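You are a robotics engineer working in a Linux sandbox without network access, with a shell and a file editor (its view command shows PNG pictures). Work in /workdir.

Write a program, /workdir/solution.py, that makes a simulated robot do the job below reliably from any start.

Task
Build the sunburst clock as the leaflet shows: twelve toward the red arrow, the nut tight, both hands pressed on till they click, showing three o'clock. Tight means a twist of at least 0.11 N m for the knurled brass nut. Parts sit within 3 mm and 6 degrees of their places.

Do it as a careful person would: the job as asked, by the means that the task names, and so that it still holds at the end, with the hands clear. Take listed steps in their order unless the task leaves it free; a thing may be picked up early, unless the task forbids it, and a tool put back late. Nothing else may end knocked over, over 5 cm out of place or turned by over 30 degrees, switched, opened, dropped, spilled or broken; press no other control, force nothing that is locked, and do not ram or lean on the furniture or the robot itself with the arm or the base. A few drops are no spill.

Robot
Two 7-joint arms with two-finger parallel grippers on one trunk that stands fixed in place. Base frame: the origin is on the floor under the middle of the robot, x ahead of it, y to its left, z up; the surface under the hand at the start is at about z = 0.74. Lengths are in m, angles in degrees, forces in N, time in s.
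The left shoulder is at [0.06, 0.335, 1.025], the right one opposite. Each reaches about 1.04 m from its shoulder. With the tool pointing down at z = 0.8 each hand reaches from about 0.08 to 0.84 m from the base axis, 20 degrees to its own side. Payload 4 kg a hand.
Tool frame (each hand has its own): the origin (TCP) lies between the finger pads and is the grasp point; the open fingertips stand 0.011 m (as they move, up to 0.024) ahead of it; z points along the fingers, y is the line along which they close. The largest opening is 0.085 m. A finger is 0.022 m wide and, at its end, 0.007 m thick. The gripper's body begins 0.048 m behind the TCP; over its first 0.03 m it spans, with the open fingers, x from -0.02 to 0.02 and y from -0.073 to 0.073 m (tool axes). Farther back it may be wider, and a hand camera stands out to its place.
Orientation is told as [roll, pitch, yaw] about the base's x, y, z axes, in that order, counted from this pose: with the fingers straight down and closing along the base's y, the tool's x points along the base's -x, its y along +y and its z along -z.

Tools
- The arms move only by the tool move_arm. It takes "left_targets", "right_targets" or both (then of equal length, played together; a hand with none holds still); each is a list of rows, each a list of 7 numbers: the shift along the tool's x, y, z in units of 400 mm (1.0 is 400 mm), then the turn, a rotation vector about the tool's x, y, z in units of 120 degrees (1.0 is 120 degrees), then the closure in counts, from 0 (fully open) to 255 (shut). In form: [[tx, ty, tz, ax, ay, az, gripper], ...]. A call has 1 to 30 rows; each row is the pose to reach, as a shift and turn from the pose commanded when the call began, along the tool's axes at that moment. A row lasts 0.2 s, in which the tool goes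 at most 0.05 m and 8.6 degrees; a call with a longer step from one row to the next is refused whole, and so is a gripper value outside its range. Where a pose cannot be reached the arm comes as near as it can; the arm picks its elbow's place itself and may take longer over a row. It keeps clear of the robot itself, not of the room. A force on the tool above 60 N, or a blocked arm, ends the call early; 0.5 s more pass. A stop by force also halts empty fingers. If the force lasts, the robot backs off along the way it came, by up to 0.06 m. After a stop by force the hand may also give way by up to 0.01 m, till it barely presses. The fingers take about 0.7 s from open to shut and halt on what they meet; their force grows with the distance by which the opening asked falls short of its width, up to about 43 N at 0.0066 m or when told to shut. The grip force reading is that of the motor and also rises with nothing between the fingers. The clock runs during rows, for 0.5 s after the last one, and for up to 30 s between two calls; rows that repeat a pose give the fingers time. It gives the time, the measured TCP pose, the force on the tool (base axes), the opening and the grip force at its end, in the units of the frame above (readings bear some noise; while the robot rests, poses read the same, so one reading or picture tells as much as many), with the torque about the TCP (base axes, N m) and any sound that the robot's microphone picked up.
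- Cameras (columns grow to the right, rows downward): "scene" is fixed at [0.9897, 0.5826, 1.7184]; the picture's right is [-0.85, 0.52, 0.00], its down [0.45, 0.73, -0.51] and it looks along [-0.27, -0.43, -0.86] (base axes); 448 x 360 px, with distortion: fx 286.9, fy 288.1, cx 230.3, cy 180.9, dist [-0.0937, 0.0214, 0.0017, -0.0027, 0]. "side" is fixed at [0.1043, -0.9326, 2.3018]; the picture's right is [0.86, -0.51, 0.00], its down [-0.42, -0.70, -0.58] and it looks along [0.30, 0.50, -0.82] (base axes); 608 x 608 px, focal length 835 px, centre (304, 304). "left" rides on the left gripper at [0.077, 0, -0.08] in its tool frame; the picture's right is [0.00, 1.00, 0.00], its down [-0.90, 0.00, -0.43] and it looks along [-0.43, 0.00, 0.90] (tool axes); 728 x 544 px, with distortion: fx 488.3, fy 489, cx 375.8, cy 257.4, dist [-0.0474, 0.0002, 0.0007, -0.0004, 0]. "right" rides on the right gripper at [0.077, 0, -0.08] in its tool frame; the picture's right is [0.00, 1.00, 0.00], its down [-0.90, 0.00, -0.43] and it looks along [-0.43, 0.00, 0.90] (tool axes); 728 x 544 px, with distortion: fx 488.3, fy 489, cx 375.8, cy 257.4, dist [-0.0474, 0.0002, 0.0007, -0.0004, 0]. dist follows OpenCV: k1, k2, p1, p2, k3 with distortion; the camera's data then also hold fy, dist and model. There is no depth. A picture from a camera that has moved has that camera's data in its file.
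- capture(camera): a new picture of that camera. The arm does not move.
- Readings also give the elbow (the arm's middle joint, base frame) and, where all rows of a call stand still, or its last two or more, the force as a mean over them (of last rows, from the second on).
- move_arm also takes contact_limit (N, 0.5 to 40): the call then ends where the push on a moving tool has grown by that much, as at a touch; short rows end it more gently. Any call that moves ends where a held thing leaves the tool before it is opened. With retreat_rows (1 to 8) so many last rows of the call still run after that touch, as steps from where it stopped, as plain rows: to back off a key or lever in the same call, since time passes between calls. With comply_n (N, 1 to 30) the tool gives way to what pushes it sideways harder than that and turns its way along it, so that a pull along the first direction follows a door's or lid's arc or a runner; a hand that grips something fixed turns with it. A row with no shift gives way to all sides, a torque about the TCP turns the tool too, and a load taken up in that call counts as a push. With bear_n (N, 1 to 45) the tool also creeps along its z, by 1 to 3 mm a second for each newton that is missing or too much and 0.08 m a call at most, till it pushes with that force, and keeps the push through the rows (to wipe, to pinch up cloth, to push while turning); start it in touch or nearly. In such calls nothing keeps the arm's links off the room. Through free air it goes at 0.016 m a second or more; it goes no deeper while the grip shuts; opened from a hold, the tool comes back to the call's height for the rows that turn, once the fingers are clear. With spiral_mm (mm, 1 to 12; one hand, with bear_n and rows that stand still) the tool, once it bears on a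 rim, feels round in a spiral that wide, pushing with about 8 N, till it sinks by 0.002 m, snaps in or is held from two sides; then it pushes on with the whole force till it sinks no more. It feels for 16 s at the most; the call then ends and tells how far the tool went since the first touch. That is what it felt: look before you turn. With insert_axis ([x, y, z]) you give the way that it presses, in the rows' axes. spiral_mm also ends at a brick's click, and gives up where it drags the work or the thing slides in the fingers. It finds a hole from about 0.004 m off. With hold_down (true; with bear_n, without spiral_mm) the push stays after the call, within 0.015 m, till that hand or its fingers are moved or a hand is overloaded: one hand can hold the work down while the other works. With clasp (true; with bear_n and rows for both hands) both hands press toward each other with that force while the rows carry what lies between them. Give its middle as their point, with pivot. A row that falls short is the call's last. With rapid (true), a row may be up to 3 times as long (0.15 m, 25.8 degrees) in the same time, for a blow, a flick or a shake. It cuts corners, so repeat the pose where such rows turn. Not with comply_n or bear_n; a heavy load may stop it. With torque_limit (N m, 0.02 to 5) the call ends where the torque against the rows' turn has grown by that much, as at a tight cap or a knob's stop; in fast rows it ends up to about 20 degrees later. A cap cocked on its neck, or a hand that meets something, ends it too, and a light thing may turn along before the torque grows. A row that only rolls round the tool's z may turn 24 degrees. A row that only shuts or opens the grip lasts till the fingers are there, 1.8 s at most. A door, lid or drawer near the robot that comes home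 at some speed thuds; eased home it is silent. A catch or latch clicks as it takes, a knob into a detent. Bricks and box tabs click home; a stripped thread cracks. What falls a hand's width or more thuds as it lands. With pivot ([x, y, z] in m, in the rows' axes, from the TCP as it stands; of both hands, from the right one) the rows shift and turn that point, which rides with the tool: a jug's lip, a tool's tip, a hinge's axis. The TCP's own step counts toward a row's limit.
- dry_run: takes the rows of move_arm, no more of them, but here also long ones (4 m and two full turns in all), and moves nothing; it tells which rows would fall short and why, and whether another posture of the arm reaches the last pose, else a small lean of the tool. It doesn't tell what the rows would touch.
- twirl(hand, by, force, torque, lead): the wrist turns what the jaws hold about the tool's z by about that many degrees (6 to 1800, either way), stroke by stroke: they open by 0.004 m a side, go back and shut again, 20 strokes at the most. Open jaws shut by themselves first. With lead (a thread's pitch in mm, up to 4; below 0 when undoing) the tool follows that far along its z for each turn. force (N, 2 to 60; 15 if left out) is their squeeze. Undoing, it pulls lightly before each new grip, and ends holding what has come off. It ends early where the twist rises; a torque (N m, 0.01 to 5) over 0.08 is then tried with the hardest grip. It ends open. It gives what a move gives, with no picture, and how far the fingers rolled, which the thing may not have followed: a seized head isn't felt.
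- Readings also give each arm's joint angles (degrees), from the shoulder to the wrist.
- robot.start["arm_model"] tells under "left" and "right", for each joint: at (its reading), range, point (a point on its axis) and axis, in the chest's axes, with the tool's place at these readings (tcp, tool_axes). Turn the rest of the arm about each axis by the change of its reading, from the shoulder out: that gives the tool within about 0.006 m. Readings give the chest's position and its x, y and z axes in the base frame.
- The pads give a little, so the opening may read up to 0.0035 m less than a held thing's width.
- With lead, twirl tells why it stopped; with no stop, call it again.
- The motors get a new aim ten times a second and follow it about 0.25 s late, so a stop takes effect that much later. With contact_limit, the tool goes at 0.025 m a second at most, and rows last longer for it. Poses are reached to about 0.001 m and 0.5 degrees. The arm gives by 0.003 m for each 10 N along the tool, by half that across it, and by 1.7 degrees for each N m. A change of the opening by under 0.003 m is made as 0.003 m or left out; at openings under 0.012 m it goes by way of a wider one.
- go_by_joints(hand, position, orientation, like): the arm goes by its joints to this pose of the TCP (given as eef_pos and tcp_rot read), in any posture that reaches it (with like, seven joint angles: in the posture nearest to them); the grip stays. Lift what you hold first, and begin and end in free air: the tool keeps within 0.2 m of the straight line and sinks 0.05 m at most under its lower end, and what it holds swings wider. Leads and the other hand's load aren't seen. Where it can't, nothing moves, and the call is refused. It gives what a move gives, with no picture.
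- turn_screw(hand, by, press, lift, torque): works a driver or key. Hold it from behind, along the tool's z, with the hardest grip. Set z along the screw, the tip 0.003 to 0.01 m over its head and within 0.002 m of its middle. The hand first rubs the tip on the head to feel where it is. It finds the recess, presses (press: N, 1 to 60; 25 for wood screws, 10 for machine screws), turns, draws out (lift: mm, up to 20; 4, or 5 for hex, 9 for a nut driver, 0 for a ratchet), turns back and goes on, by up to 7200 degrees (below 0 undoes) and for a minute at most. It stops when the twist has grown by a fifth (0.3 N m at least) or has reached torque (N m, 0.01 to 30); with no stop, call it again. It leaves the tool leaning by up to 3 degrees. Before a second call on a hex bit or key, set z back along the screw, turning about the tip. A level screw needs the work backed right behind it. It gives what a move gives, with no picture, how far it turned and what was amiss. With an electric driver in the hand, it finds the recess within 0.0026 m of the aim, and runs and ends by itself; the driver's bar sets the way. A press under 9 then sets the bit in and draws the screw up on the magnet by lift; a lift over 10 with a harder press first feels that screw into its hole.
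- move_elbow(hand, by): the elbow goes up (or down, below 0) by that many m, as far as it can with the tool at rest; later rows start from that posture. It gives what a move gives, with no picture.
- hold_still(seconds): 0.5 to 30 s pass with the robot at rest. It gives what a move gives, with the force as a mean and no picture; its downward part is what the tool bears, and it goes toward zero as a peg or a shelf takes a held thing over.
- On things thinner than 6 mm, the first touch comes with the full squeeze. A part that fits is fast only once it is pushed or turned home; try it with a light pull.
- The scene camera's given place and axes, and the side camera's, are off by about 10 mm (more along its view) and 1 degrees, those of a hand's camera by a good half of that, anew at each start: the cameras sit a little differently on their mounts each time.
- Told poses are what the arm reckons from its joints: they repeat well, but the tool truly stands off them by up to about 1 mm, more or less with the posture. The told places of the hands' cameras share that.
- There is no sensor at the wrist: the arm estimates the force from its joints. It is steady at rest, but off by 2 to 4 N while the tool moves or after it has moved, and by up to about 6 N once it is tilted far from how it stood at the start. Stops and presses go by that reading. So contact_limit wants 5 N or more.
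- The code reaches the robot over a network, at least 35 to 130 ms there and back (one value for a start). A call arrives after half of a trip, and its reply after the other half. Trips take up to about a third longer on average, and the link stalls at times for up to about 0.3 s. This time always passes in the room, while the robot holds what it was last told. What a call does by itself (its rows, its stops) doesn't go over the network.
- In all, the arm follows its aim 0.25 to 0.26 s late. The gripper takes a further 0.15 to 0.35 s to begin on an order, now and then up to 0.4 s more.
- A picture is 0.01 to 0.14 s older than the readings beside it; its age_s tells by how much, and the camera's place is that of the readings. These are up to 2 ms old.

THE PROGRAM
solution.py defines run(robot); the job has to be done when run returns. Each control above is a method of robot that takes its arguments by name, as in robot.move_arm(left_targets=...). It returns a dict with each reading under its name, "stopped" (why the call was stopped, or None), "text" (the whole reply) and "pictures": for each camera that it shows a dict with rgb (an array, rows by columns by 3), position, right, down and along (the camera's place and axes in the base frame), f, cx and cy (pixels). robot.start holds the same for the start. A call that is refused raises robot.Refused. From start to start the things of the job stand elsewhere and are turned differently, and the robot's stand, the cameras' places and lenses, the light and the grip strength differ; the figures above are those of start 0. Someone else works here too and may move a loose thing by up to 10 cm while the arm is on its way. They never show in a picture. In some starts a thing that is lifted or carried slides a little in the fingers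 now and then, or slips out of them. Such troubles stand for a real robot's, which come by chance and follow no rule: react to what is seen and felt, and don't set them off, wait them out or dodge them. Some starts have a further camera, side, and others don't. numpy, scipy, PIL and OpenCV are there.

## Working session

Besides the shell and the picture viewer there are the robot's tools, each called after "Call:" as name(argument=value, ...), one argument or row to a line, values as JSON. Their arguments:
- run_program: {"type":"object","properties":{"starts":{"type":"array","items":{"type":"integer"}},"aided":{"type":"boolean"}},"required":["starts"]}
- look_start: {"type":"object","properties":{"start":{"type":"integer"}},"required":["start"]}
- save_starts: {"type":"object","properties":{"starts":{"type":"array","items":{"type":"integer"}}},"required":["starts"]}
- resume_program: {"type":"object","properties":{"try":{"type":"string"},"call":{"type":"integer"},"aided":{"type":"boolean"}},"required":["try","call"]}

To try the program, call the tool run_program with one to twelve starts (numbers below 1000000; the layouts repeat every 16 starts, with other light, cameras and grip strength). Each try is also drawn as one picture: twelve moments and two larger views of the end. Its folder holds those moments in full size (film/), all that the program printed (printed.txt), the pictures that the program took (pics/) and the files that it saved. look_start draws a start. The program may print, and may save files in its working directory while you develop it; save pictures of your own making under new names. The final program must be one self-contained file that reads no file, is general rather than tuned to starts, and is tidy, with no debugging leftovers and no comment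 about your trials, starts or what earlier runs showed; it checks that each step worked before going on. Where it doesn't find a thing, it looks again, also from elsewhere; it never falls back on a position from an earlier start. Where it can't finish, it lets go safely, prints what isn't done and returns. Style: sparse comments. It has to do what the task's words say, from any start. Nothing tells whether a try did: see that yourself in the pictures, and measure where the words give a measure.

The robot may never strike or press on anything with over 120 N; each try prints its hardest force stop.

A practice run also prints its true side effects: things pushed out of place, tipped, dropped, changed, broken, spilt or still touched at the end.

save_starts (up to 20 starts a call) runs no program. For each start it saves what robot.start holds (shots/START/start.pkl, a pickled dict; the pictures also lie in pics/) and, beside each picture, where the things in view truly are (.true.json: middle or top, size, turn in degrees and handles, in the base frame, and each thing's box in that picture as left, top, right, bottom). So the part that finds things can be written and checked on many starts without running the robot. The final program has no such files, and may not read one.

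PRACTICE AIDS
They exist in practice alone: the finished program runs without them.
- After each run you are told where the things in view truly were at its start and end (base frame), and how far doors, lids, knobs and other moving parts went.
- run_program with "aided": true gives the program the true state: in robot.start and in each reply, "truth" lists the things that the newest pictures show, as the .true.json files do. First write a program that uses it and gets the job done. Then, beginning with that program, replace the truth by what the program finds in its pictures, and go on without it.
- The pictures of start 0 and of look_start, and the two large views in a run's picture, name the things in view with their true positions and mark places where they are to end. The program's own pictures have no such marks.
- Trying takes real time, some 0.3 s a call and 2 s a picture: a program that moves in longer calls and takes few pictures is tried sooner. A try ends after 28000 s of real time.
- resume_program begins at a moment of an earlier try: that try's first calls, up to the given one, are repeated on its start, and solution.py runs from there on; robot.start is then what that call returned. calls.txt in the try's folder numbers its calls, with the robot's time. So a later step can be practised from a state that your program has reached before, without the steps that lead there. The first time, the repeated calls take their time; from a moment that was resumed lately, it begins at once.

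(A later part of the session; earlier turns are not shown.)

Call:
resume_program(
  try="031_start125",
  call=369,
)

```text
start 125: the program ran to its end; ended at 696 s after 5 calls; force stops 0; side effects: none; picture: runs/033_start125/film.png
truly, at the start (base frame, m): long gold ray middle [0.621, 0.37, 0.758], turned -87.0 degrees; long gold ray middle [0.624, 0.318, 0.758], turned -87.0 degrees; long gold ray middle [0.627, 0.266, 0.758], turned -87.0 degrees; long gold ray middle [0.63, 0.214, 0.758], turned -87.0 degrees; short brown ray middle [0.579, -0.062, 0.758], turned -80.0 degrees; short brown ray middle [0.588, -0.113, 0.758], turned -80.0 degrees; short brown ray middle [0.597, -0.165, 0.758], turned -80.0 degrees; short brown ray middle [0.606, -0.216, 0.758], turned -80.0 degrees; clock dial middle [0.789, 0.215, 0.747], turned 122.0 degrees; plaited bezel middle [0.788, -0.199, 0.746], turned -150.0 degrees; knurled brass nut middle [0.575, 0.469, 0.744], turned 101.0 degrees; short red hand middle [0.673, -0.463, 0.744], turned 35.0 degrees; long black hand middle [0.8, -0.358, 0.744], turned -26.0 degrees; clock hub middle [0.695, 0.05, 0.778], turned -90.0 degrees; ray rest middle [0.623, 0.292, 0.749], turned -87.0 degrees; ray rest middle [0.59, -0.14, 0.749], turned -80.0 degrees
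truly, at the end (base frame, m): long gold ray middle [0.694, 0.15, 0.764], turned 1.0 degrees; long gold ray middle [0.693, -0.05, 0.766], turned 177.0 degrees; long gold ray middle [0.595, 0.049, 0.765], turned 92.0 degrees; long gold ray middle [0.793, 0.048, 0.766], turned -91.0 degrees; short brown ray middle [0.754, 0.108, 0.766], turned -47.0 degrees; short brown ray middle [0.753, -0.009, 0.765], turned -138.0 degrees; short brown ray middle [0.635, -0.009, 0.765], turned 133.0 degrees; short brown ray middle [0.635, 0.109, 0.767], turned 45.0 degrees; clock dial middle [0.694, 0.05, 0.784], turned -89.0 degrees; plaited bezel middle [0.694, 0.051, 0.784], turned -149.0 degrees; knurled brass nut middle [0.694, 0.05, 0.795], turned -46.0 degrees; short red hand middle [0.694, 0.036, 0.805], turned -89.0 degrees; long black hand middle [0.8, -0.358, 0.744], turned -26.0 degrees; clock hub middle [0.694, 0.05, 0.778], turned -90.0 degrees; ray rest middle [0.589, -0.141, 0.749], turned -80.0 degrees; ray rest middle [0.62, 0.294, 0.749], turned -86.0 degrees
693 ! start [689.9  45.2 835. ] 3.6 [ 1.4  4.3 -1.8] 33.0 stopped in row 3 (right hand): it sank and bears again, or is held from two sides; the commanded pose is now the measured one
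694 ! open [690.4  43.7 834.6] 13.2 [-0.1  3.1 -2.6] 0.4 None
696 ! risen [691.2  44.  880.2] 12.7 [-1.   0.5 -3. ] 0.1 None
```

```bash
cd /workdir; wc -l src/*; cat dev/build.sh
```

```text
  265 src/a_geom.py
  258 src/b_view.py
  158 src/c_arm.py
  174 src/d_bench.py
  616 src/e_job.py
 1471 total
#!/bin/sh
cd /workdir
SRC="src/a_geom.py src/b_view.py src/c_arm.py src/d_bench.py src/e_job.py"
case "$1" in
 final) cat $SRC > solution.py;;
 log) cat $SRC dev/log.py > solution.py;;
 *) cat $SRC dev/log.py "$1" > solution.py;;
esac
python3 -m py_compile solution.py && wc -l solution.py
```

```bash
cd /workdir; cat src/a_geom.py src/b_view.py
```

```text
"""Builds the sunburst clock. Lengths are in mm and angles in degrees; a pose is a 4x4 matrix."""
import re
from contextlib import suppress
from functools import cached_property

import cv2
import numpy as np
from numpy.linalg import inv, norm
from scipy.ndimage import gaussian_filter1d
from scipy.spatial.transform import Rotation


class Trouble(Exception):
    pass


# ---------------------------------------------------------------- geometry

DOWN = np.diag([1.0, -1.0, -1.0, 1.0])


def wrap(a):
    return (a + 180) % 360 - 180


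def sin(a):
    return np.sin(np.radians(a))


def cos(a):
    return np.cos(np.radians(a))


def bearing(v):
    return np.degrees(np.arctan2(v[..., 1], v[..., 0]))


def pose(x=0, y=0, z=0, yaw=0, roll=0, pitch=0):
    """One pose, or an array of them if the arguments are arrays."""
    args = np.stack(np.broadcast_arrays(x, y, z, yaw, roll, pitch), -1).astype(float)
    flat = args.reshape(-1, 6)
    T = np.tile(np.eye(4), (len(flat), 1, 1))
    T[:, :3, :3] = Rotation.from_euler('ZXY', flat[:, 3:], degrees=True).as_matrix()
    T[:, :3, 3] = flat[:, :3]
    return T.reshape(args.shape[:-1] + (4, 4))


def turned(vector, shift=(0, 0, 0)):
    T = np.eye(4)
    T[:3, :3] = Rotation.from_rotvec(vector, degrees=True).as_matrix()
    T[:3, 3] = shift
    return T


def rotvec(T):
    return Rotation.from_matrix(T[:3, :3]).as_rotvec(degrees=True)


def moved(T, shift):
    T = T.copy()
    T[..., :3, 3] += shift
    return T


def raised(T, dz):
    return moved(T, (0, 0, dz))


def place(T, points):
    return points @ np.swapaxes(T[..., :3, :3], -1, -2) + T[..., None, :3, 3]


def at(T):
    return T[..., :3, 3]


def yaw_of(T):
    return bearing(T[..., :3, 0])


def heading(T):
    """Where the camera side of a tool points, whatever the tool's lean."""
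    return np.degrees(np.arctan2(T[..., 1, 0] + T[..., 0, 1], T[..., 0, 0] - T[..., 1, 1]))


def tilt(T):
    return np.degrees(np.arccos(np.clip(np.abs(T[..., 2, 2]), 0, 1)))


def grid(*axes):
    return [a.ravel() for a in np.meshgrid(*axes, indexing='ij')]


def ring(r, z, n=60):
    a = np.arange(n) * 360 / n
    return np.stack([r * cos(a), r * sin(a), np.full(n, float(z))], -1)


def lathe(*profile):
    return np.vstack([ring(r, z) for r, z in profile])


def rod(*profile):
    return lathe(*profile)[:, [2, 0, 1]]


def box(x, y, z, step=1e9):
    axes = [np.linspace(a, b, int(np.ceil(abs(b - a) / step)) + 1) for a, b in (x, y, z)]
    return np.stack(grid(*axes), -1)


def kite(z, *outline):
    return np.array([(x, s * y, z) for x, y in outline for s in (1, -1)], float)


# ---------------------------------------------------------------- the kit

NAMES = {'long': 'long gold rays', 'short': 'short brown rays', 'dial': 'dial', 'bezel': 'bezel',
         'nut': 'nut', 'red': 'short red hand', 'black': 'long black hand', 'hub': 'hub'}
HUB_RADIUS, HUB_HEIGHT, HOLE_Z, HOLE_DEPTH, PIN_TOP = 70, 38, -10, 27.5, 38
HALF = {'long': 56.5, 'short': 40.5}
HOLES = {'long': (0, 90, 180, -90), 'short': (45, 135, -135, -45)}
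RAY_FOR = {hole: kind for kind in HOLES for hole in HOLES[kind]}
SLOTS, REST_Z = (-78, -26, 26, 78), 17.5
SEAT = {'dial': 0, 'bezel': 0, 'nut': 13, 'red': 23, 'black': 31}
LOOSE = {'dial': 0, 'bezel': 0, 'nut': 19, 'red': 24, 'black': 32}  # before screwing or pressing
POINTS_TO = {'dial': 0, 'red': -90, 'black': 0}
HANDS = 'red', 'black'
WIDTH = {'long': 10.6, 'short': 10.6, 'dial': 35, 'bezel': 13, 'nut': 24, 'red': 14.4, 'black': 14.4}
TIP_FLOOR = {'dial': 5.2, 'bezel': 4.5, 'nut': 1.6, 'red': 2.2, 'black': 2.2}


def ray_shape(half, stick, cap):
    return [(stick, rod((3.8, -half), (5.3, 2 - half), (5.3, half - 13))),
            (cap, rod((6.8, half - 13), (8, half - 11.5), (8, half - 2), (6, half)))]


def rest_shape(half, rails):
    return [('warm', box((-half, half), (-100, 100), (0, 5)))] + \
           [(None, box((u - 3.5, u + 3.5), (-100, 100), (5, 12))) for u in rails] + \
           [(None, box((u - 3.5, u + 3.5), (y - 11.5, y + 11.5), (12, 18))) for u in rails for y in SLOTS]


# Convex pieces with their colours, from the bottom up. A part's x is where its cap, blade, twelve or arrow points.
SHAPES = {
    'hub': [('warm', lathe((70, -20), (70, 0))),
            ('red', kite(0, (52.3, 8.5), (69.3, 0))),
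            ('red', kite(0, (27.5, 3), (53, 3))),
            (None, lathe((3.85, 0), (3.85, 22), (1.7, PIN_TOP)))],
    'long': ray_shape(HALF['long'], 'gold', 'white'),
    'short': ray_shape(HALF['short'], 'brown', 'red'),
    'long rest': rest_shape(49, (-37.5, 37.5)),
    'short rest': rest_shape(33, (-22, 22)),
    'dial': [('white', lathe((56, 0), (56, 3))),
             ('red', kite(3, (44.7, 5.4), (55, 0))),
             ('gold', lathe((17.5, 3), (17.5, 13)))],
    'bezel': [('warm', lathe((69.5, 0), (69.5, 9), (66, 12))), ('gap', ring(57, 5))],
    'nut': [('gold', lathe((12, 0), (12, 8)))],
    'red': [('red', kite(0.8, (6, 1.8), (24, 5.25), (34.5, 0))), ('red', lathe((7.2, 0), (7.2, 8)))],
    'black': [('dark', kite(0.8, (6, 1.5), (35.5, 4), (50.5, 0))), ('dark', lathe((7.2, 0), (7.2, 8)))],
}
ARC = np.vstack([ring(r, z, 24)[:2] for r in (57, 70) for z in (0, 12)])
SOLIDS = {kind: [points for _, points in pieces] for kind, pieces in SHAPES.items()}
SOLIDS['bezel'] = [place(pose(yaw=a), ARC) for a in range(0, 360, 15)]


class Thing:
    def __init__(self, kind, T):
        self.kind, self.T = kind, T

    def solids(self):
        return [place(self.T, points) for points in SOLIDS[self.kind]]

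    def points(self):
        points = np.vstack(SOLIDS[self.kind])
        if self.kind in HALF:
            half = HALF[self.kind]
            points = np.vstack([points[::5], box((-half, half), (-3.7, 3.7), (-3.7, 3.7), 8)])
        return points


# ---------------------------------------------------------------- the gripper

CAMERA, SIGHT = np.array([77.0, 0.0, -80.0]), np.array([-sin(25), 0, cos(25)])
OPEN = 85.2


def tip_z(opening):
    """How far the fingertips stand ahead of the TCP."""
    return np.sqrt(57 ** 2 - (opening / 2 - 6.3) ** 2) - 33


def gripper(opening, step=1e9):
    y, z = opening / 2, tip_z(opening)
    finger = [box((-11, 11), (y, y + 7.5), (z - 38, z), step),
              box((-12, 12), (y + 6, y + 14), (z - 40, z - 9), step),
              box((-14, 14), (y, y + 20), (z - 62, z - 38), 2 * step),
              box((-14, 14), (y + 15, y + 45), (z - 66, z - 44), 2 * step)]
    return finger + [points * (1, -1, 1) for points in finger]


BODY = np.vstack([box((-20, 20), (-73, 73), (-48, -48), 7), ring(44, -78, 40), box((40, 100), (-25, 25), (-62, -62), 7)])


def hand_points(*openings):
    return np.vstack([points for o in openings for points in gripper(o, 6)] + [BODY])


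def fingers_at(z, turn, pitch, opening, back):
    """The pose of a leaning tool whose lowest corner is at that height, set back toward that corner."""
    return pose(0, 0, z + (11 - back) * sin(pitch), turn, 0, -pitch) @ DOWN @ pose(back, 0, -tip_z(opening))


def boss_grasp(kind, turn, pitch):
    return fingers_at(TIP_FLOOR[kind], turn, pitch, WIDTH[kind], np.clip(pitch / 2 - 3, 0, 6))


def grasps(kind):
    """Tool poses in the part's frame from which it can be gripped, with a cost for each."""
    if kind in HALF:
        along = (4, 9, -3, 15) if kind == 'long' else (3, -1, 6, 9, 13)
        u, side, pitch, roll, past = grid(along, (0, 180), range(-10, 36, 5), range(-25, 26, 5), (6, 4))
        G = pose(u, 0, 0, side, roll, -pitch) @ DOWN @ pose(z=past - tip_z(WIDTH[kind]))
        return G, side / 30 + np.abs(u - 4) / 8 + (6 - past)
    turn, pitch = grid(range(0, 360, 10), (0, 2, 4, 6, 9, 12, 15, 18, 22, 26, 30, 35, 40))
    if kind != 'bezel':
        return boss_grasp(kind, turn, pitch), pitch / 8
    turn, pitch, side = [np.tile(a, 2) for a in (turn, pitch)] + [np.repeat((90, -90), len(turn))]
    steep = pitch > 22  # only good for fetching it nearer
    G = fingers_at(TIP_FLOOR[kind] - 2.5 * steep, side, pitch, WIDTH[kind], 5 * steep)
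    return pose(yaw=turn) @ pose(63.2) @ G, pitch / 4 + 40 * steep


GRASPS = {kind: grasps(kind) for kind in WIDTH}


class Relief:
    """Heights of what stands on the table, in cells of 1 mm."""
    CORNER, SIZE = np.array([300, -800]), (800, 1600)

    def __init__(self, things, ground):
        solids = [points for thing in things for points in thing.solids()]
        self.z = np.full(self.SIZE, ground, np.float32)
        for points in sorted(solids, key=lambda p: p[:, 2].max()):
            outline = cv2.convexHull(np.round(points[:, 1::-1] - self.CORNER[::-1]).astype(np.int32))
            cv2.fillConvexPoly(self.z, outline, float(points[:, 2].max()))
        self.grown = {}

    def clearance(self, T, points, margin):
        """The least height of the points over everything within the margin, for each pose."""
        if margin not in self.grown:
            self.grown[margin] = cv2.dilate(self.z, cv2.getStructuringElement(cv2.MORPH_ELLIPSE, (2 * margin + 1,) * 2))
        if T.ndim > 2 and len(T) > 200:
            return np.concatenate([self.clearance(some, points, margin) for some in np.array_split(T, len(T) // 100)])
        P = place(T.astype(np.float32), points.astype(np.float32))
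        i, j = [np.clip(P[..., k] - self.CORNER[k] + 0.5, 0, self.SIZE[k] - 1).astype(int) for k in (0, 1)]
        return (P[..., 2] - self.grown[margin][i, j]).min(-1)

    def crowding(self, T, points):
        """No cost with room to spare, an infinite one for a collision."""
        cost = np.where(self.clearance(T, points, 1) < 0.8, np.inf, 0)
        for margin, fine in ((2, 4), (4, 2), (7, 1)):
            free = np.isfinite(cost)
            cost[free] += fine * (self.clearance(T[free], points, margin) < 1.2)
        return cost


# ---------------------------------------------------------------- pictures

def rows(x, ys, z, step):
    return np.vstack([box(x, (y, y), (z, z), step) for y in ys])


def rings(radii, z, n):
    return np.vstack([ring(r, z, n) for r in radii])


def stick_pattern(colour, half):
    inner = rows((half - 16, 2 - half), (-2.5, 2.5), 0, 6)
    end = rows((3 - half, 7 - half), (-2, 2), 0, 4), rows((-3 - half, -6 - half), (-2, 2), 0, 3)
    return [(colour, inner, rows((3 - half, half - 16), (y,), 0, 6)) for y in (-8.5, 8.5)] + [(colour, *end)]


def rest_pattern(half):
    inner = rows((6 - half, half - 6), (0, -47, 47, -93, 93), 5, half / 2)
    beside = np.vstack([box((half + 7,) * 2, (-95, 95), (5, 5), 13), rows((5 - half, half - 5), (108,), 5, 9)])
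    return [('warm', inner, beside * (side, side, 1)) for side in (1, -1)]


def hand_pattern(colour, start, end, flank):
    return [(colour, ring(4.8, 5, 8), ring(11.5, 4, 14)[1:]),
            (colour, rows((start, end), (-1, 1), 0.8, 3), rows((start, end), (-flank, flank), 0.8, 3))]


def cap_pattern(colour, half, step):
    cap, around = [ring(r, 0, 10) + (half - 6.5, 0, 0) for r in (3.5, 13)]
    return colour, cap, np.vstack([around, rows((half - 16, half - 56), (0,), 0, step)])


# For each kind of thing: colours, each with points that have it and points that do not.
PATTERNS = {
    'hub': [('warm', rings((25, 47, 64), -1, 16)[::-1], ring(80, -9, 36)),
            ('red', rows((32, 62), (0,), 0, 5), rows((32, 62), (-13, 13), 0, 10))],
    'rim': [('warm', rings((61, 66), 0, 24), ring(80, -5, 48))],
    'dial': [('gold', rings((10, 14), 8, 10), ring(25, 5, 16)),
             ('white', ring(30, 3, 16), ring(13, 8, 8)),
             ('red', rows((47, 50), (-1, 1), 3, 3), rows((48, 48), (-11, 11), 3, 1))],
    'bezel': [('braid', rings((61, 66), 6, 24), rings((50, 77), 6, 24))],
    'nut': [('warm', rings((7.5, 9.5), 5, 10), ring(16, 4, 16))],
    'red': hand_pattern('red', 15, 29, 8),
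    'black': hand_pattern('dark', 20, 42, 7),
    'long': [*stick_pattern('gold', HALF['long']), cap_pattern('white', HALF['long'], 4)],
    'short': [cap_pattern('red', HALF['short'], 40), *stick_pattern('brown', HALF['short'])],
    'long rest': rest_pattern(49),
    'short rest': rest_pattern(33),
}
FLANKS = {'long': PATTERNS['long'][:2], 'short': PATTERNS['short'][1:3]}
ENDS = {'long': [('gold', rows((38, 42), (-2, 2), 0, 1), rows((45, 49), (-2, 2), 0, 1))], 'short': PATTERNS['short'][:1]}
MOUNTED = {**PATTERNS, 'black': hand_pattern('ink', 20, 42, 7)}
ANY_TURN = np.arange(0, 360, 4.0)
# The step and the turns of a search, and the score that is enough.
SEARCH = {'hub': (6, ANY_TURN, 0.3), 'long rest': (6, ANY_TURN[:45], 0.35), 'short rest': (6, ANY_TURN[:45], 0.35),
          'dial': (3, ANY_TURN, 0.4), 'bezel': (3, [0], 0.5), 'long': (2.5, ANY_TURN, 0.4), 'short': (2, ANY_TURN, 0.4),
          'nut': (2, [0], 0.7), 'red': (1.5, ANY_TURN, 0.6), 'black': (2, ANY_TURN, 0.68)}
WORK_AREA = (430, 1000), (-650, 650)
FLAT = (5, 5, 0, 5, 0, 0)  # how far a pose may stray in x, y, z, yaw, roll and pitch


def ramp(x, low, high):
    return np.clip((x - low) / (high - low), 0, 1)


class Camera:
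    def __init__(self):
        self.error = np.zeros(6)  # of its mount: shift and turn
        self.tint = None          # the colour that the table has in its pictures


class View:
    """A hand camera's picture, freed from distortion."""

    def __init__(self, picture, camera, tool, opening):
        self.K = np.array([[picture['f'], 0, picture['cx']], [0, picture.get('fy', picture['f']), picture['cy']], [0, 0, 1]])
        self.rgb = cv2.undistort(np.array(picture['rgb'], np.uint8), self.K, np.array(picture.get('dist', np.zeros(5)), float))
        self.camera, self.tool, self.opening = camera, tool, opening
        self.told = np.eye(4)
        self.told[:3, :3] = Rotation.from_matrix(np.array([picture[k] for k in ('right', 'down', 'along')]).T).as_matrix()
        self.told[:3, 3] = place(tool, CAMERA[None])[0]
        if camera.tint is None:
            colours = np.log(cv2.blur(np.float32(self.rgb), (7, 7)) + 8).reshape(-1, 3)
            bluest = np.argsort(colours[:, 0] - colours[:, 2])[len(colours) // 20:len(colours) // 3]
            camera.tint = colours[bluest].mean(0) - colours[bluest].mean()

    @property
    def T(self):
        return self.told @ turned(self.camera.error[3:], self.camera.error[:3])

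    def pixel(self, points, T=np.eye(4)):
        M = (self.K @ (inv(self.T) @ T)[..., :3, :]).astype(np.float32)
        h = M[..., :3] @ points.T.astype(np.float32) + M[..., 3:]
        return np.swapaxes(h[..., :2, :] / np.maximum(h[..., 2:, :], 1), -1, -2)

    def scale(self, T):
        """Pixels to the millimetre at a pose."""
        return self.K[0, 0] / max((inv(self.T) @ T)[2, 3], 50)

    def pick(self, image, uv):
        u, v = [np.clip(uv[..., k] + 0.5, 0, image.shape[1 - k] - 1).astype(np.int32) for k in (0, 1)]
        return image[v, u]

    @cached_property
    def layers(self):
        rgb = np.float32(self.rgb)
        r, g, b = np.moveaxis(np.log(cv2.GaussianBlur(rgb, (0, 0), 0.8) + 8) - self.camera.tint, -1, 0)
        rg, gb, light = r - g, g - b, (r + g + b) / 3
        shade = cv2.morphologyEx(cv2.blur(light, (7, 7)), cv2.MORPH_CLOSE, np.ones((75, 75))) - light
        grain = np.sqrt(np.abs(cv2.cornerMinEigenVal(light, 9)))
        bleached = ramp(rgb[..., 1] - rgb[..., 2], 6, 20) * (rgb[..., 1] > 247)
        red, gold, grey = ramp(rg - gb, 0.15, 0.45), ramp(gb - rg, 0.25, 0.45), ramp(rg + gb, 0.55, 0.4)
        warm = np.maximum(ramp(gb, 0.17, 0.29), bleached) * (1 - red)
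        dark = ramp(shade + 2 * np.clip(rg + gb, 0, 0.15), 0.35, 0.6) * grey
        layers = {'red': red, 'gold': gold, 'dark': dark, 'warm': warm, 'braid': warm * ramp(grain, 0.02, 0.045),
                  'brown': 5 * ramp(rg + gb, 0.4, 1.4) * (1 - red) * (1 - gold),  # only its contrast tells it from wood
                  'ink': 2 * ramp(shade, 0.3, 1.3) * grey,                        # darker than a shadow on the dial
                  'white': ramp(rg + gb, 0.08, 0.18) * grey * (1 - dark), 'table': ramp(rg + gb, 0.17, 0.11)}
        return {colour: np.uint8(50 * layer) for colour, layer in layers.items()}

    def share(self, colour):
        """How much each pixel has of a colour; 1 is plenty."""
        return self.layers[colour] / np.float32(50)

    def contrast(self, colour, uv):
        """Values at these pixels that are higher for the colour than for its surroundings."""
        rgb = np.float32(cv2.remap(self.rgb, np.float32(uv), None, cv2.INTER_LINEAR))
        r, g, b = np.moveaxis(rgb * np.exp((-0.12, 0, 0.14) - self.camera.tint), -1, 0)
        return {'warm': r - b, 'gap': b - r, 'gold': g - b, 'red': r - g, 'brown': -b, 'dark': -g, 'white': np.minimum(r, b),
                'shiny': rgb / 2, 'bore': rgb / 2}[colour]  # these two may differ in any way

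    def open_area(self, covers=()):
        """The pixels that show neither the fingers nor any of these solids."""
        hidden = np.pad(np.zeros(np.subtract(self.rgb.shape[:2], 4), np.uint8), 2, constant_values=1)
        for points in [place(self.tool, finger) for finger in gripper(self.opening)] + list(covers):
            uv = self.pixel(points)
            if np.abs(uv).max() < 1e4:
                cv2.fillConvexPoly(hidden, cv2.convexHull(np.round(uv).astype(np.int32)), 1)
        return cv2.dilate(hidden, np.ones((5, 5))) == 0

    def match(self, pattern, poses, covers=(), turns=np.eye(4)[None]):
        """How well the picture agrees with the pattern at each pose and each turn of it, from 0 to about 1."""
        seen = self.open_area(covers)
        score = np.ones(len(poses) * len(turns), np.float32)
        for colour, *sets in pattern:
            image = np.dstack([self.share(colour) * seen, seen])
            left = np.flatnonzero(score > 0.1)
            for chosen in np.array_split(left, len(left) // 5000 + 1):
                T = poses[chosen // len(turns)] @ turns[chosen % len(turns)]
                inner, outer = [self.pick(image, self.pixel(points, T)).mean(1) + (0, 1e-6) for points in sets]
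                contrast = inner[:, 0] / inner[:, 1] - outer[:, 0] / outer[:, 1]
                score[chosen] *= np.interp(contrast, (0, 1, 3), (0, 1, 1.1)) * ramp(np.minimum(inner, outer)[:, 1], 0.1, 0.6)
        return score * (score > 0.1)

    def best(self, pattern, poses, covers=()):
        poses = poses.reshape(-1, 4, 4)
        score = self.match(pattern, poses, covers)
        good = poses[score >= 0.97 * score.max()]
        return score.max(), good[norm(good - good.mean(0), axis=(1, 2)).argmin()]

    def search(self, kind, z, covers=(), area=WORK_AREA):
        """Scores and poses of the things of a kind that seem to lie at that height."""
        step, turns, enough = SEARCH[kind]
        colour, inner, _ = PATTERNS[kind][0]
        x, y = grid(*[np.arange(*span, step) for span in area])
        uv = self.pixel(np.c_[x, y, np.full(len(x), z + inner[0, 2])])
        hit = self.pick(self.share(colour) * self.open_area(covers), uv) > 0.6
        spots, turns = pose(x[hit], y[hit], z), pose(yaw=turns) @ pose(*-inner[0, :2])
        score = self.match(PATTERNS[kind], spots, covers, turns).reshape(len(spots), len(turns))
        found = []
        while len(found) < 6 and score.size and score.max() > enough / 2:
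            i, j = np.unravel_index(score.argmax(), score.shape)
            first = spots[i] @ turns[j]
            T = self.refine(SHAPES[kind], first, FLAT, covers)
            found.append((max(score[i, j], *self.match(PATTERNS[kind], T[None], covers)), T))
            i, j = np.nonzero(score)
            score[i, j] *= norm(at(spots)[i] + at(turns)[j] - at(first), axis=1) > 6 * step
        return [(score, T) for score, T in found if score > enough]

    def edges(self, pieces, T, width, covers=()):
        """For each piece: the points of its outline that are in sight, their normals, and the edges near them."""
        for k, (colour, points) in enumerate(pieces):
            if colour is None:
                continue
            uv = self.pixel(points, T)
            hull = cv2.convexHull(np.ascontiguousarray(uv), returnPoints=False)[:, 0]
            hull = np.r_[hull, hull[0]]
            sides = np.diff(uv[hull], axis=0)
            length = np.r_[0, np.cumsum(norm(sides, axis=1))]
            along = np.arange(0, length[-1], max(2.5, length[-1] / 200))
            P = np.stack([np.interp(along, length, axis) for axis in points[hull].T], -1)
            tangent = sides[np.searchsorted(length, along, 'right') - 1]
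            tangent /= norm(tangent, axis=1)[:, None]
            normal = tangent[:, ::-1] * (1, -1)

            offsets = np.arange(-width - 2, width + 2.1, 0.5)
            lines = self.pixel(P, T)[:, None] + offsets[:, None] * normal[:, None]
            profile = sum(self.contrast(colour, lines + s * tangent[:, None]) for s in (-1, 0, 1)) / 3
            fall = -2 * gaussian_filter1d(profile, 1.6, axis=1, order=1, mode='nearest')
            fall = norm(fall, axis=2) if fall.ndim == 3 else fall
            others = [place(T, p) for j, (c, p) in enumerate(pieces) if j > k or j < k and c == colour]
            seen = self.pick(self.open_area([*covers, *others]), lines)
            i, j = np.arange(len(P)), (fall * seen)[:, 4:-4].argmax(1) + 4
            a, b, c = fall[i, j - 1], fall[i, j], fall[i, j + 1]
            edge = lines[i, j] + normal * (0.25 * (a - c) / np.minimum(a - 2 * b + c, -1e-6))[:, None]
            edge[(b < a) | (b < c) | (b < 3) | ~seen[i, j]] = np.nan
            yield np.c_[P, normal, edge][seen[:, len(offsets) // 2]]

    def agreement(self, pieces, T):
        """For each piece in sight, the share of its outline along which an edge runs."""
        near = 0.6 * self.scale(T)
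        return [np.mean(norm(self.pixel(e[:, :3], T) - e[:, 5:], axis=1) < near)
                for e in self.edges(pieces, T, 2 * near) if len(e) > 25] or [0]

    def refine(self, pieces, T, spread, covers=(), reach=4, pivot=None):
        """The pose near T at which the outline fits best; it strays along and about the axes of the pivot."""
        pivot = T if pivot is None else pivot

        def scene(x):
            return [(self, pieces, pivot @ pose(*x) @ inv(pivot) @ T)]

        widths = np.geomspace(max(reach * self.scale(T), 3), 2.5, 3)
        return scene(adjust(scene, np.array(spread), widths, covers))[0][2]


def adjust(scene, spread, widths, covers=()):
    """Fits outlines to edges. scene(x) lists views with pieces and poses; spread is how far x is likely to stray."""
    x = np.zeros(len(spread))
    for width in widths:
        found = [np.vstack(list(view.edges(pieces, T, width, covers))) for view, pieces, T in scene(x * spread)]
        found = [e[np.isfinite(e[:, 5])] for e in found]

        def misses(x):
            return np.concatenate([((view.pixel(e[:, :3], T) - e[:, 5:]) * e[:, 3:5]).sum(1)
                                   for (view, _, T), e in zip(scene(x * spread), found)])

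        for _ in range(4):
            miss = misses(x)
            J = np.stack([(misses(x + 0.02 * e) - miss) / 0.02 for e in np.eye(len(x))], 1)
            JW = J.T / (1 + (miss / max(width / 4, 0.7)) ** 2) * min(1, 30 * len(found) / max(len(miss), 1))
            x = x - np.linalg.solve(JW @ J + np.eye(len(x)), JW @ miss + x)
    return x * spread


def calibrate(views, hub):
    """Finds the errors of the cameras' mounts, and with them the hub's true place."""
    cameras = list({view.camera: None for view in views})

    def scene(x):
        own = dict(zip(cameras, x[1:].reshape(-1, 8)))
        for camera in cameras:
            camera.error = own[camera][2:]
        return [(view, SHAPES['hub'][:1], moved(hub, (*own[view.camera][:2], x[0]))) for view in views]

    spread = np.array([20] + [20, 20, 7, 7, 7, 0.6, 0.6, 0.6] * len(cameras))
    return scene(adjust(scene, spread, (50, 30, 12, 6, 3)))[0][2]
```

```bash
cd /workdir; cat src/c_arm.py src/d_bench.py
```

```text
# ---------------------------------------------------------------- the arms

STILL = np.zeros(6)


def counts(opening):
    return int(np.clip(255 * (1 - opening / OPEN), 0, 255))


class Link:
    """Passes calls on to the robot, keeps the newest readings and listens for a part that snaps on or pops off."""

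    def __init__(self, robot):
        self.robot, self.reply, self.sound = robot, robot.start, None

    def call(self, name, **arguments):
        try:
            self.reply = getattr(self.robot, name)(**arguments)
        except self.robot.Refused as refusal:
            raise Trouble(f'{name} was refused: {refusal}')
        if heard := re.search(r'heard:.*(snap|pop)', self.reply['text']):
            self.sound = heard[1]
        return self.reply


class Arm:
    def __init__(self, link, name):
        self.link, self.name = link, name
        self.side = 1 if name == 'left' else -1
        start = link.robot.start
        model = start['arm_model'][name]
        joints = 1000 * (np.array(model['point'] + [model['tcp']]) @ start['chest axes'] + start['chest position'])
        self.shoulder = joints[1]
        self.span = norm(joints[3] - joints[1]) + norm(joints[5] - joints[3])
        self.wrist = norm(joints[7] - joints[5])
        self.rest_pose = pose(400, 520 * self.side, 1020, 25 * self.side) @ DOWN
        self.camera = Camera()
        self.closure = 0
        self.held = self.hold = None
        self.parked = False

    def read(self, name):
        return np.array(self.link.reply[f'{self.name}_{name}'], float)

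    @property
    def tool(self):
        roll, pitch, yaw = self.read('tcp_rot')
        return pose(*1000 * self.read('eef_pos'), yaw, 0, pitch) @ pose(roll=roll) @ pose(yaw=180) @ DOWN

    @property
    def opening(self):
        return 1000 * float(self.read('opening'))

    def to_wrist(self, T):
        return at(T) - self.wrist * T[..., :3, 2] - self.shoulder

    def strain(self, T):
        """How awkward tool poses are; infinite where they are out of reach."""
        wrist = self.to_wrist(T)
        slack = self.span - norm(wrist, axis=-1)
        twist = np.abs(wrap(heading(T) - bearing(wrist)))
        cost = np.maximum(22 - slack, 0) / 8 + np.maximum(twist - 110, 0) / 25 + (tilt(T) / 14) ** 2
        return np.where((slack < 7) | (slack > 400) | (twist > 158), np.inf, cost)

    def reachable(self, T, slack=10):
        """The pose, leaned outward as far as it has to be."""
        for _ in range(60):
            wrist = self.to_wrist(T)
            if norm(wrist) < self.span - slack:
                break
            lean = turned(np.array([wrist[1], -wrist[0], 0]) / norm(wrist[:2]))
            T = moved(lean @ moved(T, -at(T)), at(T))
        return T

    def path(self, start, goal, step, turn=8.0):
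        """Poses along a straight way; the tool turns the way that its last joint allows."""
        last_joint = -self.side * self.read('joint angles')[6]
        ends = []
        for T, twist in ((start, last_joint), (goal, 0)):
            near = bearing(self.to_wrist(T)) + twist
            yaw = near + wrap(heading(T) - near)
            ends.append(np.r_[at(T), yaw, rotvec(T @ inv(pose(yaw=yaw) @ DOWN))[:2]])
        way = ends[1] - ends[0]
        n = int(max(norm(way[:3]) / step, norm(way[3:]) / turn)) + 1
        return np.array([turned((*s[4:], 0), s[:3]) @ pose(yaw=s[3]) @ DOWN
                         for s in np.linspace(ends[0], ends[1], n + 1)[1:]])

    def play(self, steps, closures=None, **options):
        """Plays steps (shift and turn in the tool's axes) and tells why they were stopped, if they were."""
        closures = closures or [self.closure] * len(steps)
        rows = [[*map(float, np.r_[step[:3] / 400, step[3:] / 120]), c] for step, c in zip(steps, closures)]
        stopped = self.link.call('move_arm', **{f'{self.name}_targets': rows}, **options)['stopped']
        self.closure, self.parked = closures[-1], False
        if self.held and self.opening < WIDTH[self.held.kind] - 5:
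            lost, self.held = self.held, None
            raise Trouble(f'a part slipped from the fingers ({NAMES[lost.kind]})')
        return stopped

    def move(self, goal, step=45, settle=0, **options):
        """Goes straight to the goal and tells whether something stopped it."""
        for _ in range(12):
            start = self.tool
            path = self.path(start, goal, min(step, 30) if self.held else step)
            steps = [np.r_[at(D), rotvec(D)] for D in inv(start) @ path[:20]]
            last = len(path) <= 20
            stopped = self.play(steps + steps[-1:] * (settle if last else 0), **options)
            if stopped or last:
                return bool(stopped)
        return True

    def arc(self, axis, by, n, sink=0):
        """So many steps that turn the tool about an upright axis, sinking evenly on the way."""
        start = self.tool
        angles, drops = np.linspace(0, (by, sink), n + 1)[1:].T
        if tilt(start) < 1:
            return [np.array([0, 0, drop, 0, 0, -a]) for a, drop in zip(angles, drops)]
        way = inv(start) @ pose(*axis[:2], -drops, angles) @ pose(*-axis[:2]) @ start
        return [np.r_[at(D), a * start[2, :3]] for a, D in zip(angles, way)]

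    def go(self, goal, **options):
        """A move through free air, which has to arrive."""
        for _ in range(3):
            stopped = self.move(goal, **options)
            miss = inv(self.tool) @ goal
            if norm(at(miss)) < 3 and norm(rotvec(miss)) < 2:
                return
            if stopped and norm(self.read('contact_force')) > 15:
                break
        raise Trouble(f'the {self.name} arm did not get where it was sent')

    def rise(self, dz):
        self.go(self.reachable(raised(self.tool, dz), 5), step=20)

    def grip(self, opening):
        if counts(opening) != self.closure:
            self.play([STILL], [counts(opening)])

    def bear(self, force, rows, **options):
        """Pushes straight down with that force."""
        down = [float(v) for v in -self.tool[2, :3]]
        self.play([STILL] * rows, bear_n=force, insert_axis=down, **options)

    def raise_elbow(self):
        if abs(self.read('joint angles')[2]) > 25:
            self.link.call('move_elbow', hand=self.name, by=0.2)

    def look(self):
        picture = self.link.robot.capture(camera=self.name)['pictures'][self.name]
        return View(picture, self.camera, self.tool, self.opening)

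    def aim(self, point, target, yaw, pitch=0):
        """A pose in reach that brings a point of the tool's frame to the target."""
        T = pose(yaw=yaw, pitch=-pitch) @ DOWN
        for _ in range(6):
            T = self.reachable(moved(T, target - place(T, point[None])[0]), 15)
        return T


# ---------------------------------------------------------------- what is where

KIT = {'long rest': 1, 'short rest': 1, 'dial': 1, 'bezel': 1, 'long': 4, 'short': 4, 'nut': 1, 'red': 1, 'black': 1}
DROOP = 3.3  # of a ray in its hole


def hanging(hole):
    """The pose of a fitted ray in the hub's frame."""
    return pose(yaw=hole) @ pose(HUB_RADIUS - HOLE_DEPTH / 2, 0, HOLE_Z, pitch=DROOP) @ pose(HALF[RAY_FOR[hole]] - HOLE_DEPTH / 2)


DRUM = lathe((72, -20), (72, 10))  # the hub with the bezel
SUNBURST = [(colour, place(hanging(hole), points)) for hole, kind in RAY_FOR.items() for colour, points in SHAPES[kind][:1]]
SPOKES = [('gold', *[np.vstack([place(pose(yaw=hole), rows((80, 140), ys, -14, 10)) for hole in HOLES['long']])
                     for ys in ((-3, 3), (-8.5, 8.5))])]
CLOSE_UP = {**SHAPES, 'nut': [('shiny', SHAPES['nut'][0][1]), ('bore', ring(5, 8))]}


class Bench:
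    def __init__(self):
        self.table = 740.0
        self.hub = None
        self.loose = []    # what lies about, the rays' rests included
        self.fitted = {}   # what sits on the hub: rays by the angle of their hole, other parts by kind
        self.fast = set()  # what has been pushed, screwed or pressed home
        self.bare = np.zeros(Relief.SIZE, bool)

    def home(self, key):
        if key in SEAT:
            return self.hub.T @ pose(z=(SEAT if key in self.fast else LOOSE)[key], yaw=POINTS_TO.get(key, 0))
        return self.hub.T @ pose(yaw=key) @ pose(HUB_RADIUS - HOLE_DEPTH + HALF[RAY_FOR[key]], 0, HOLE_Z)

    def misfit(self, key):
        """A fitted part's pose, counted from its place."""
        return inv(self.home(key)) @ self.fitted[key].T

    def relief(self, *without, more=(), ground=0):
        things = [self.hub, *self.loose, *self.fitted.values(), *more]
        return Relief([t for t in things if t and t not in without], self.table + ground)

    def backdrop(self):
        """Heights of whatever stands behind the bare table, taken to slope back as the leaflet does."""
        x = np.arange(Relief.SIZE[0], dtype=np.float32)[:, None]
        foot = (x * self.bare).max(0)
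        return np.clip(1.45 * (x - foot), 0, 265) * (foot > 400)

    def lying(self, kind):
        return [t for t in self.loose if t.kind == kind]

    def lacking(self, kind):
        return KIT[kind] - sum(t.kind == kind for t in [*self.loose, *self.fitted.values()])

    def in_slot(self, T):
        for rest in self.lying('long rest') + self.lying('short rest'):
            x, y, _ = at(inv(rest.T) @ T)
            if abs(x) < 20 and np.abs(np.subtract(SLOTS, y)).min() < 9 and abs(sin(yaw_of(T) - yaw_of(rest.T))) < 0.12:
                return True
        return False

    def covers(self, *without):
        """The known solids that could be mistaken for a part; a part may lie on the flat ones."""
        return [points for t in [self.hub, *self.fitted.values(), *self.loose] if t not in without and 'rest' not in t.kind
                for points in t.solids()[t.kind in ('hub', 'dial'):]]

    def sightings(self, views, kind, *without, area=WORK_AREA):
        """Poses of the unknown things of a kind that the views show, the surest first."""
        covers = self.covers(*without) + (self.hub.solids() if 'rest' in kind else [])
        z = self.table + (REST_Z if kind in HALF else 0)
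        found = [(score - norm(at(view.T) - at(T)) / 3000, view, T) for view in views
                 for level in ((z, z + HUB_HEIGHT) if kind in ('dial', 'bezel') else (z,))
                 for score, T in view.search(kind, level, covers, area)]
        relief, poses = self.relief(*without), []
        for _, view, T in sorted(found, key=lambda f: -f[0]):
            T = self.lay(view, kind, T, relief, covers)
            if all(norm((at(T) - at(other))[:2]) > 12 for other in poses):
                poses.append(T)
        return poses

    def lay(self, view, kind, T, relief, covers):
        """Moves a pose along the line of sight to where the thing is borne."""
        if 'rest' in kind or kind in HALF and self.in_slot(T):
            return T
        sight = at(T) - at(view.T)
        heights = self.table + np.arange(70, -0.1, -0.5) + 6.7 * (kind in HALF)
        poses = moved(np.tile(T, (len(heights), 1, 1)), sight * (heights[:, None] - T[2, 3]) / sight[2])
        foot = rows((-15, 15), (0,), -6.7, 3) if kind in HALF else ring(40 if kind == 'bezel' else 0, 0, 12)
        T = poses[np.argmax(relief.clearance(poses, foot, 0) < 0.1)]
        perched = foot[0, 2] + T[2, 3] > self.table + 1
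        return view.refine(SHAPES[kind], T, (5, 5, 8, 5, 0, 10) if perched and kind in HALF else FLAT, covers)

    def take_stock(self, views):
        self.loose = []
        for kind in KIT:
            if self.lacking(kind):
                self.loose += [Thing(kind, T) for T in self.sightings(views, kind)[:self.lacking(kind)]]
        for view in views:
            self.note_bare(view)

    def note_bare(self, view):
        table = cv2.medianBlur(np.uint8(view.share('table') > 0.5), 21) & view.open_area()
        H = view.K @ (inv(view.T) @ pose(*Relief.CORNER, self.table))[:3, [1, 0, 3]]
        self.bare |= cv2.warpPerspective(table, H, Relief.SIZE[::-1], flags=cv2.WARP_INVERSE_MAP | cv2.INTER_NEAREST) > 0

    def bare_length(self, lane):
        """How far the bare table reaches along the x of a pose."""
        strip = np.array([rows((0, 200), (y,), 0, 1) for y in range(-8, 9, 4)])
        i, j = np.round(place(lane, strip)[..., :2] - Relief.CORNER).astype(int).T
        return max(np.flatnonzero(self.bare[i, j].mean(1) > 0.7), default=0)

    def find_again(self, view, thing, within):
        """Updates the pose of a loose thing and tells whether the view shows it."""
        area = [(c - within - 70, c + within + 70) for c in at(thing.T)[:2]]
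        near = [T for T in self.sightings([view], thing.kind, thing, area=area) if norm((at(T) - at(thing.T))[:2]) < within]
        if near:
            T = min(near, key=lambda T: norm(at(T) - at(thing.T))) if thing.kind in HALF else near[0]
            thing.T = pose(*at(T), yaw_of(thing.T)) if thing.kind in ('nut', 'bezel') else T
        return bool(near)

    def check_clock(self, view):
        """Sees where the hub stands and what sits on it, and tells which of the fitted parts the view lacks."""
        before = self.hub.T
        score, T = view.best(PATTERNS['rim'], before @ pose(*grid(*[np.arange(-100, 101, 2)] * 2)))
        if score < 0.3:
            raise Trouble('the hub is not where it was')
        turns = T @ pose(yaw=np.arange(-40, 40.1, 0.5))
        if 'dial' in self.fitted:  # it hides the arrow
            T = view.best(SPOKES, turns)[1]
            self.hub.T = view.refine(SUNBURST + [('gold', SHAPES['dial'][2][1])], T, FLAT, [place(T, DRUM)])
        else:
            self.hub.T = view.refine(SHAPES['hub'], view.best(PATTERNS['hub'][1:], turns)[1], FLAT)
        for thing in self.fitted.values():
            thing.T = self.hub.T @ inv(before) @ thing.T
        missing = set()
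        for key in [*RAY_FOR, 'dial', 'bezel', 'red', 'black']:
            sure = key in SEAT and key in self.fast or key == 'dial' and 'nut' in self.fitted
            T = self.see_ray(view, key) if key in RAY_FOR else self.see_part(view, key, sure)
            if T is not None:
                self.fitted[key] = Thing(RAY_FOR.get(key, key), T)
            elif key in self.fitted and not sure:
                missing.add(key)
        return missing

    def see_ray(self, view, hole):
        kind, drum = RAY_FOR[hole], [place(self.hub.T, DRUM)]
        score, T = view.best(FLANKS[kind], self.hub.T @ pose(yaw=np.arange(-2, 2.1, 0.5)) @ hanging(hole), drum)
        if score < 0.25:
            return None
        score, capped = view.best(ENDS[kind], T @ pose(np.arange(-5, 26.0)), drum)
        if score < 0.4:
            return self.fitted[hole].T if hole in self.fitted else None
        return view.refine([piece for piece in SHAPES[kind] if piece[0] != 'white'], capped, (2, 1, 0, 1, 0, 0), drum)

    def see_part(self, view, kind, sure):
        if kind == 'bezel':
            score, T = view.best(PATTERNS[kind], self.home(kind) @ pose(*grid(*[np.arange(-6, 7)] * 2)))
            return view.refine(SHAPES[kind][:1], T, (3, 3, 0, 0, 0, 0)) if score > 0.4 else None
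        above = [points for key, t in self.fitted.items() if SEAT.get(key, 0) > SEAT[kind] for points in t.solids()]
        poses = self.home(kind) @ pose(*grid((-1, 0, 1), (-1, 0, 1), 0, np.arange(0, 360, 2)))
        score, T = view.best(MOUNTED[kind][-1:] if sure else MOUNTED[kind], poses, above)
        return view.refine(SHAPES[kind], T, (1, 1, 0, 3, 0, 0), above, reach=2) if score > 0.45 else None

    def find_held(self, view, kind, hold):
        """The pose of a held part in the tool's frame; None if it has slid too far to go on with."""
        pieces = CLOSE_UP[kind]
        T = max((view.tool @ pose(x) @ hold for x in sorted(np.arange(-10, 10.1, 0.5), key=abs)),
                key=lambda T: np.mean(view.agreement(pieces, T)))
        grip = view.tool @ pose(z=tip_z(view.opening) - 5)
        T = view.refine(pieces, T, (2, 0.7, 0.7, 1.5, 0.5, 1.5), pivot=grip, reach=2)
        change = inv(view.tool @ hold) @ T
        if min(view.agreement(pieces, T)) > 0.4 and norm(at(change)) < 6 and tilt(change) < 4:
            slide = at(inv(view.tool) @ T) - at(hold)  # the pads fix the rest better than the picture does
            return moved(hold, slide * (1, 0, 0)) @ pose(yaw=yaw_of(change) * (kind in POINTS_TO))
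```

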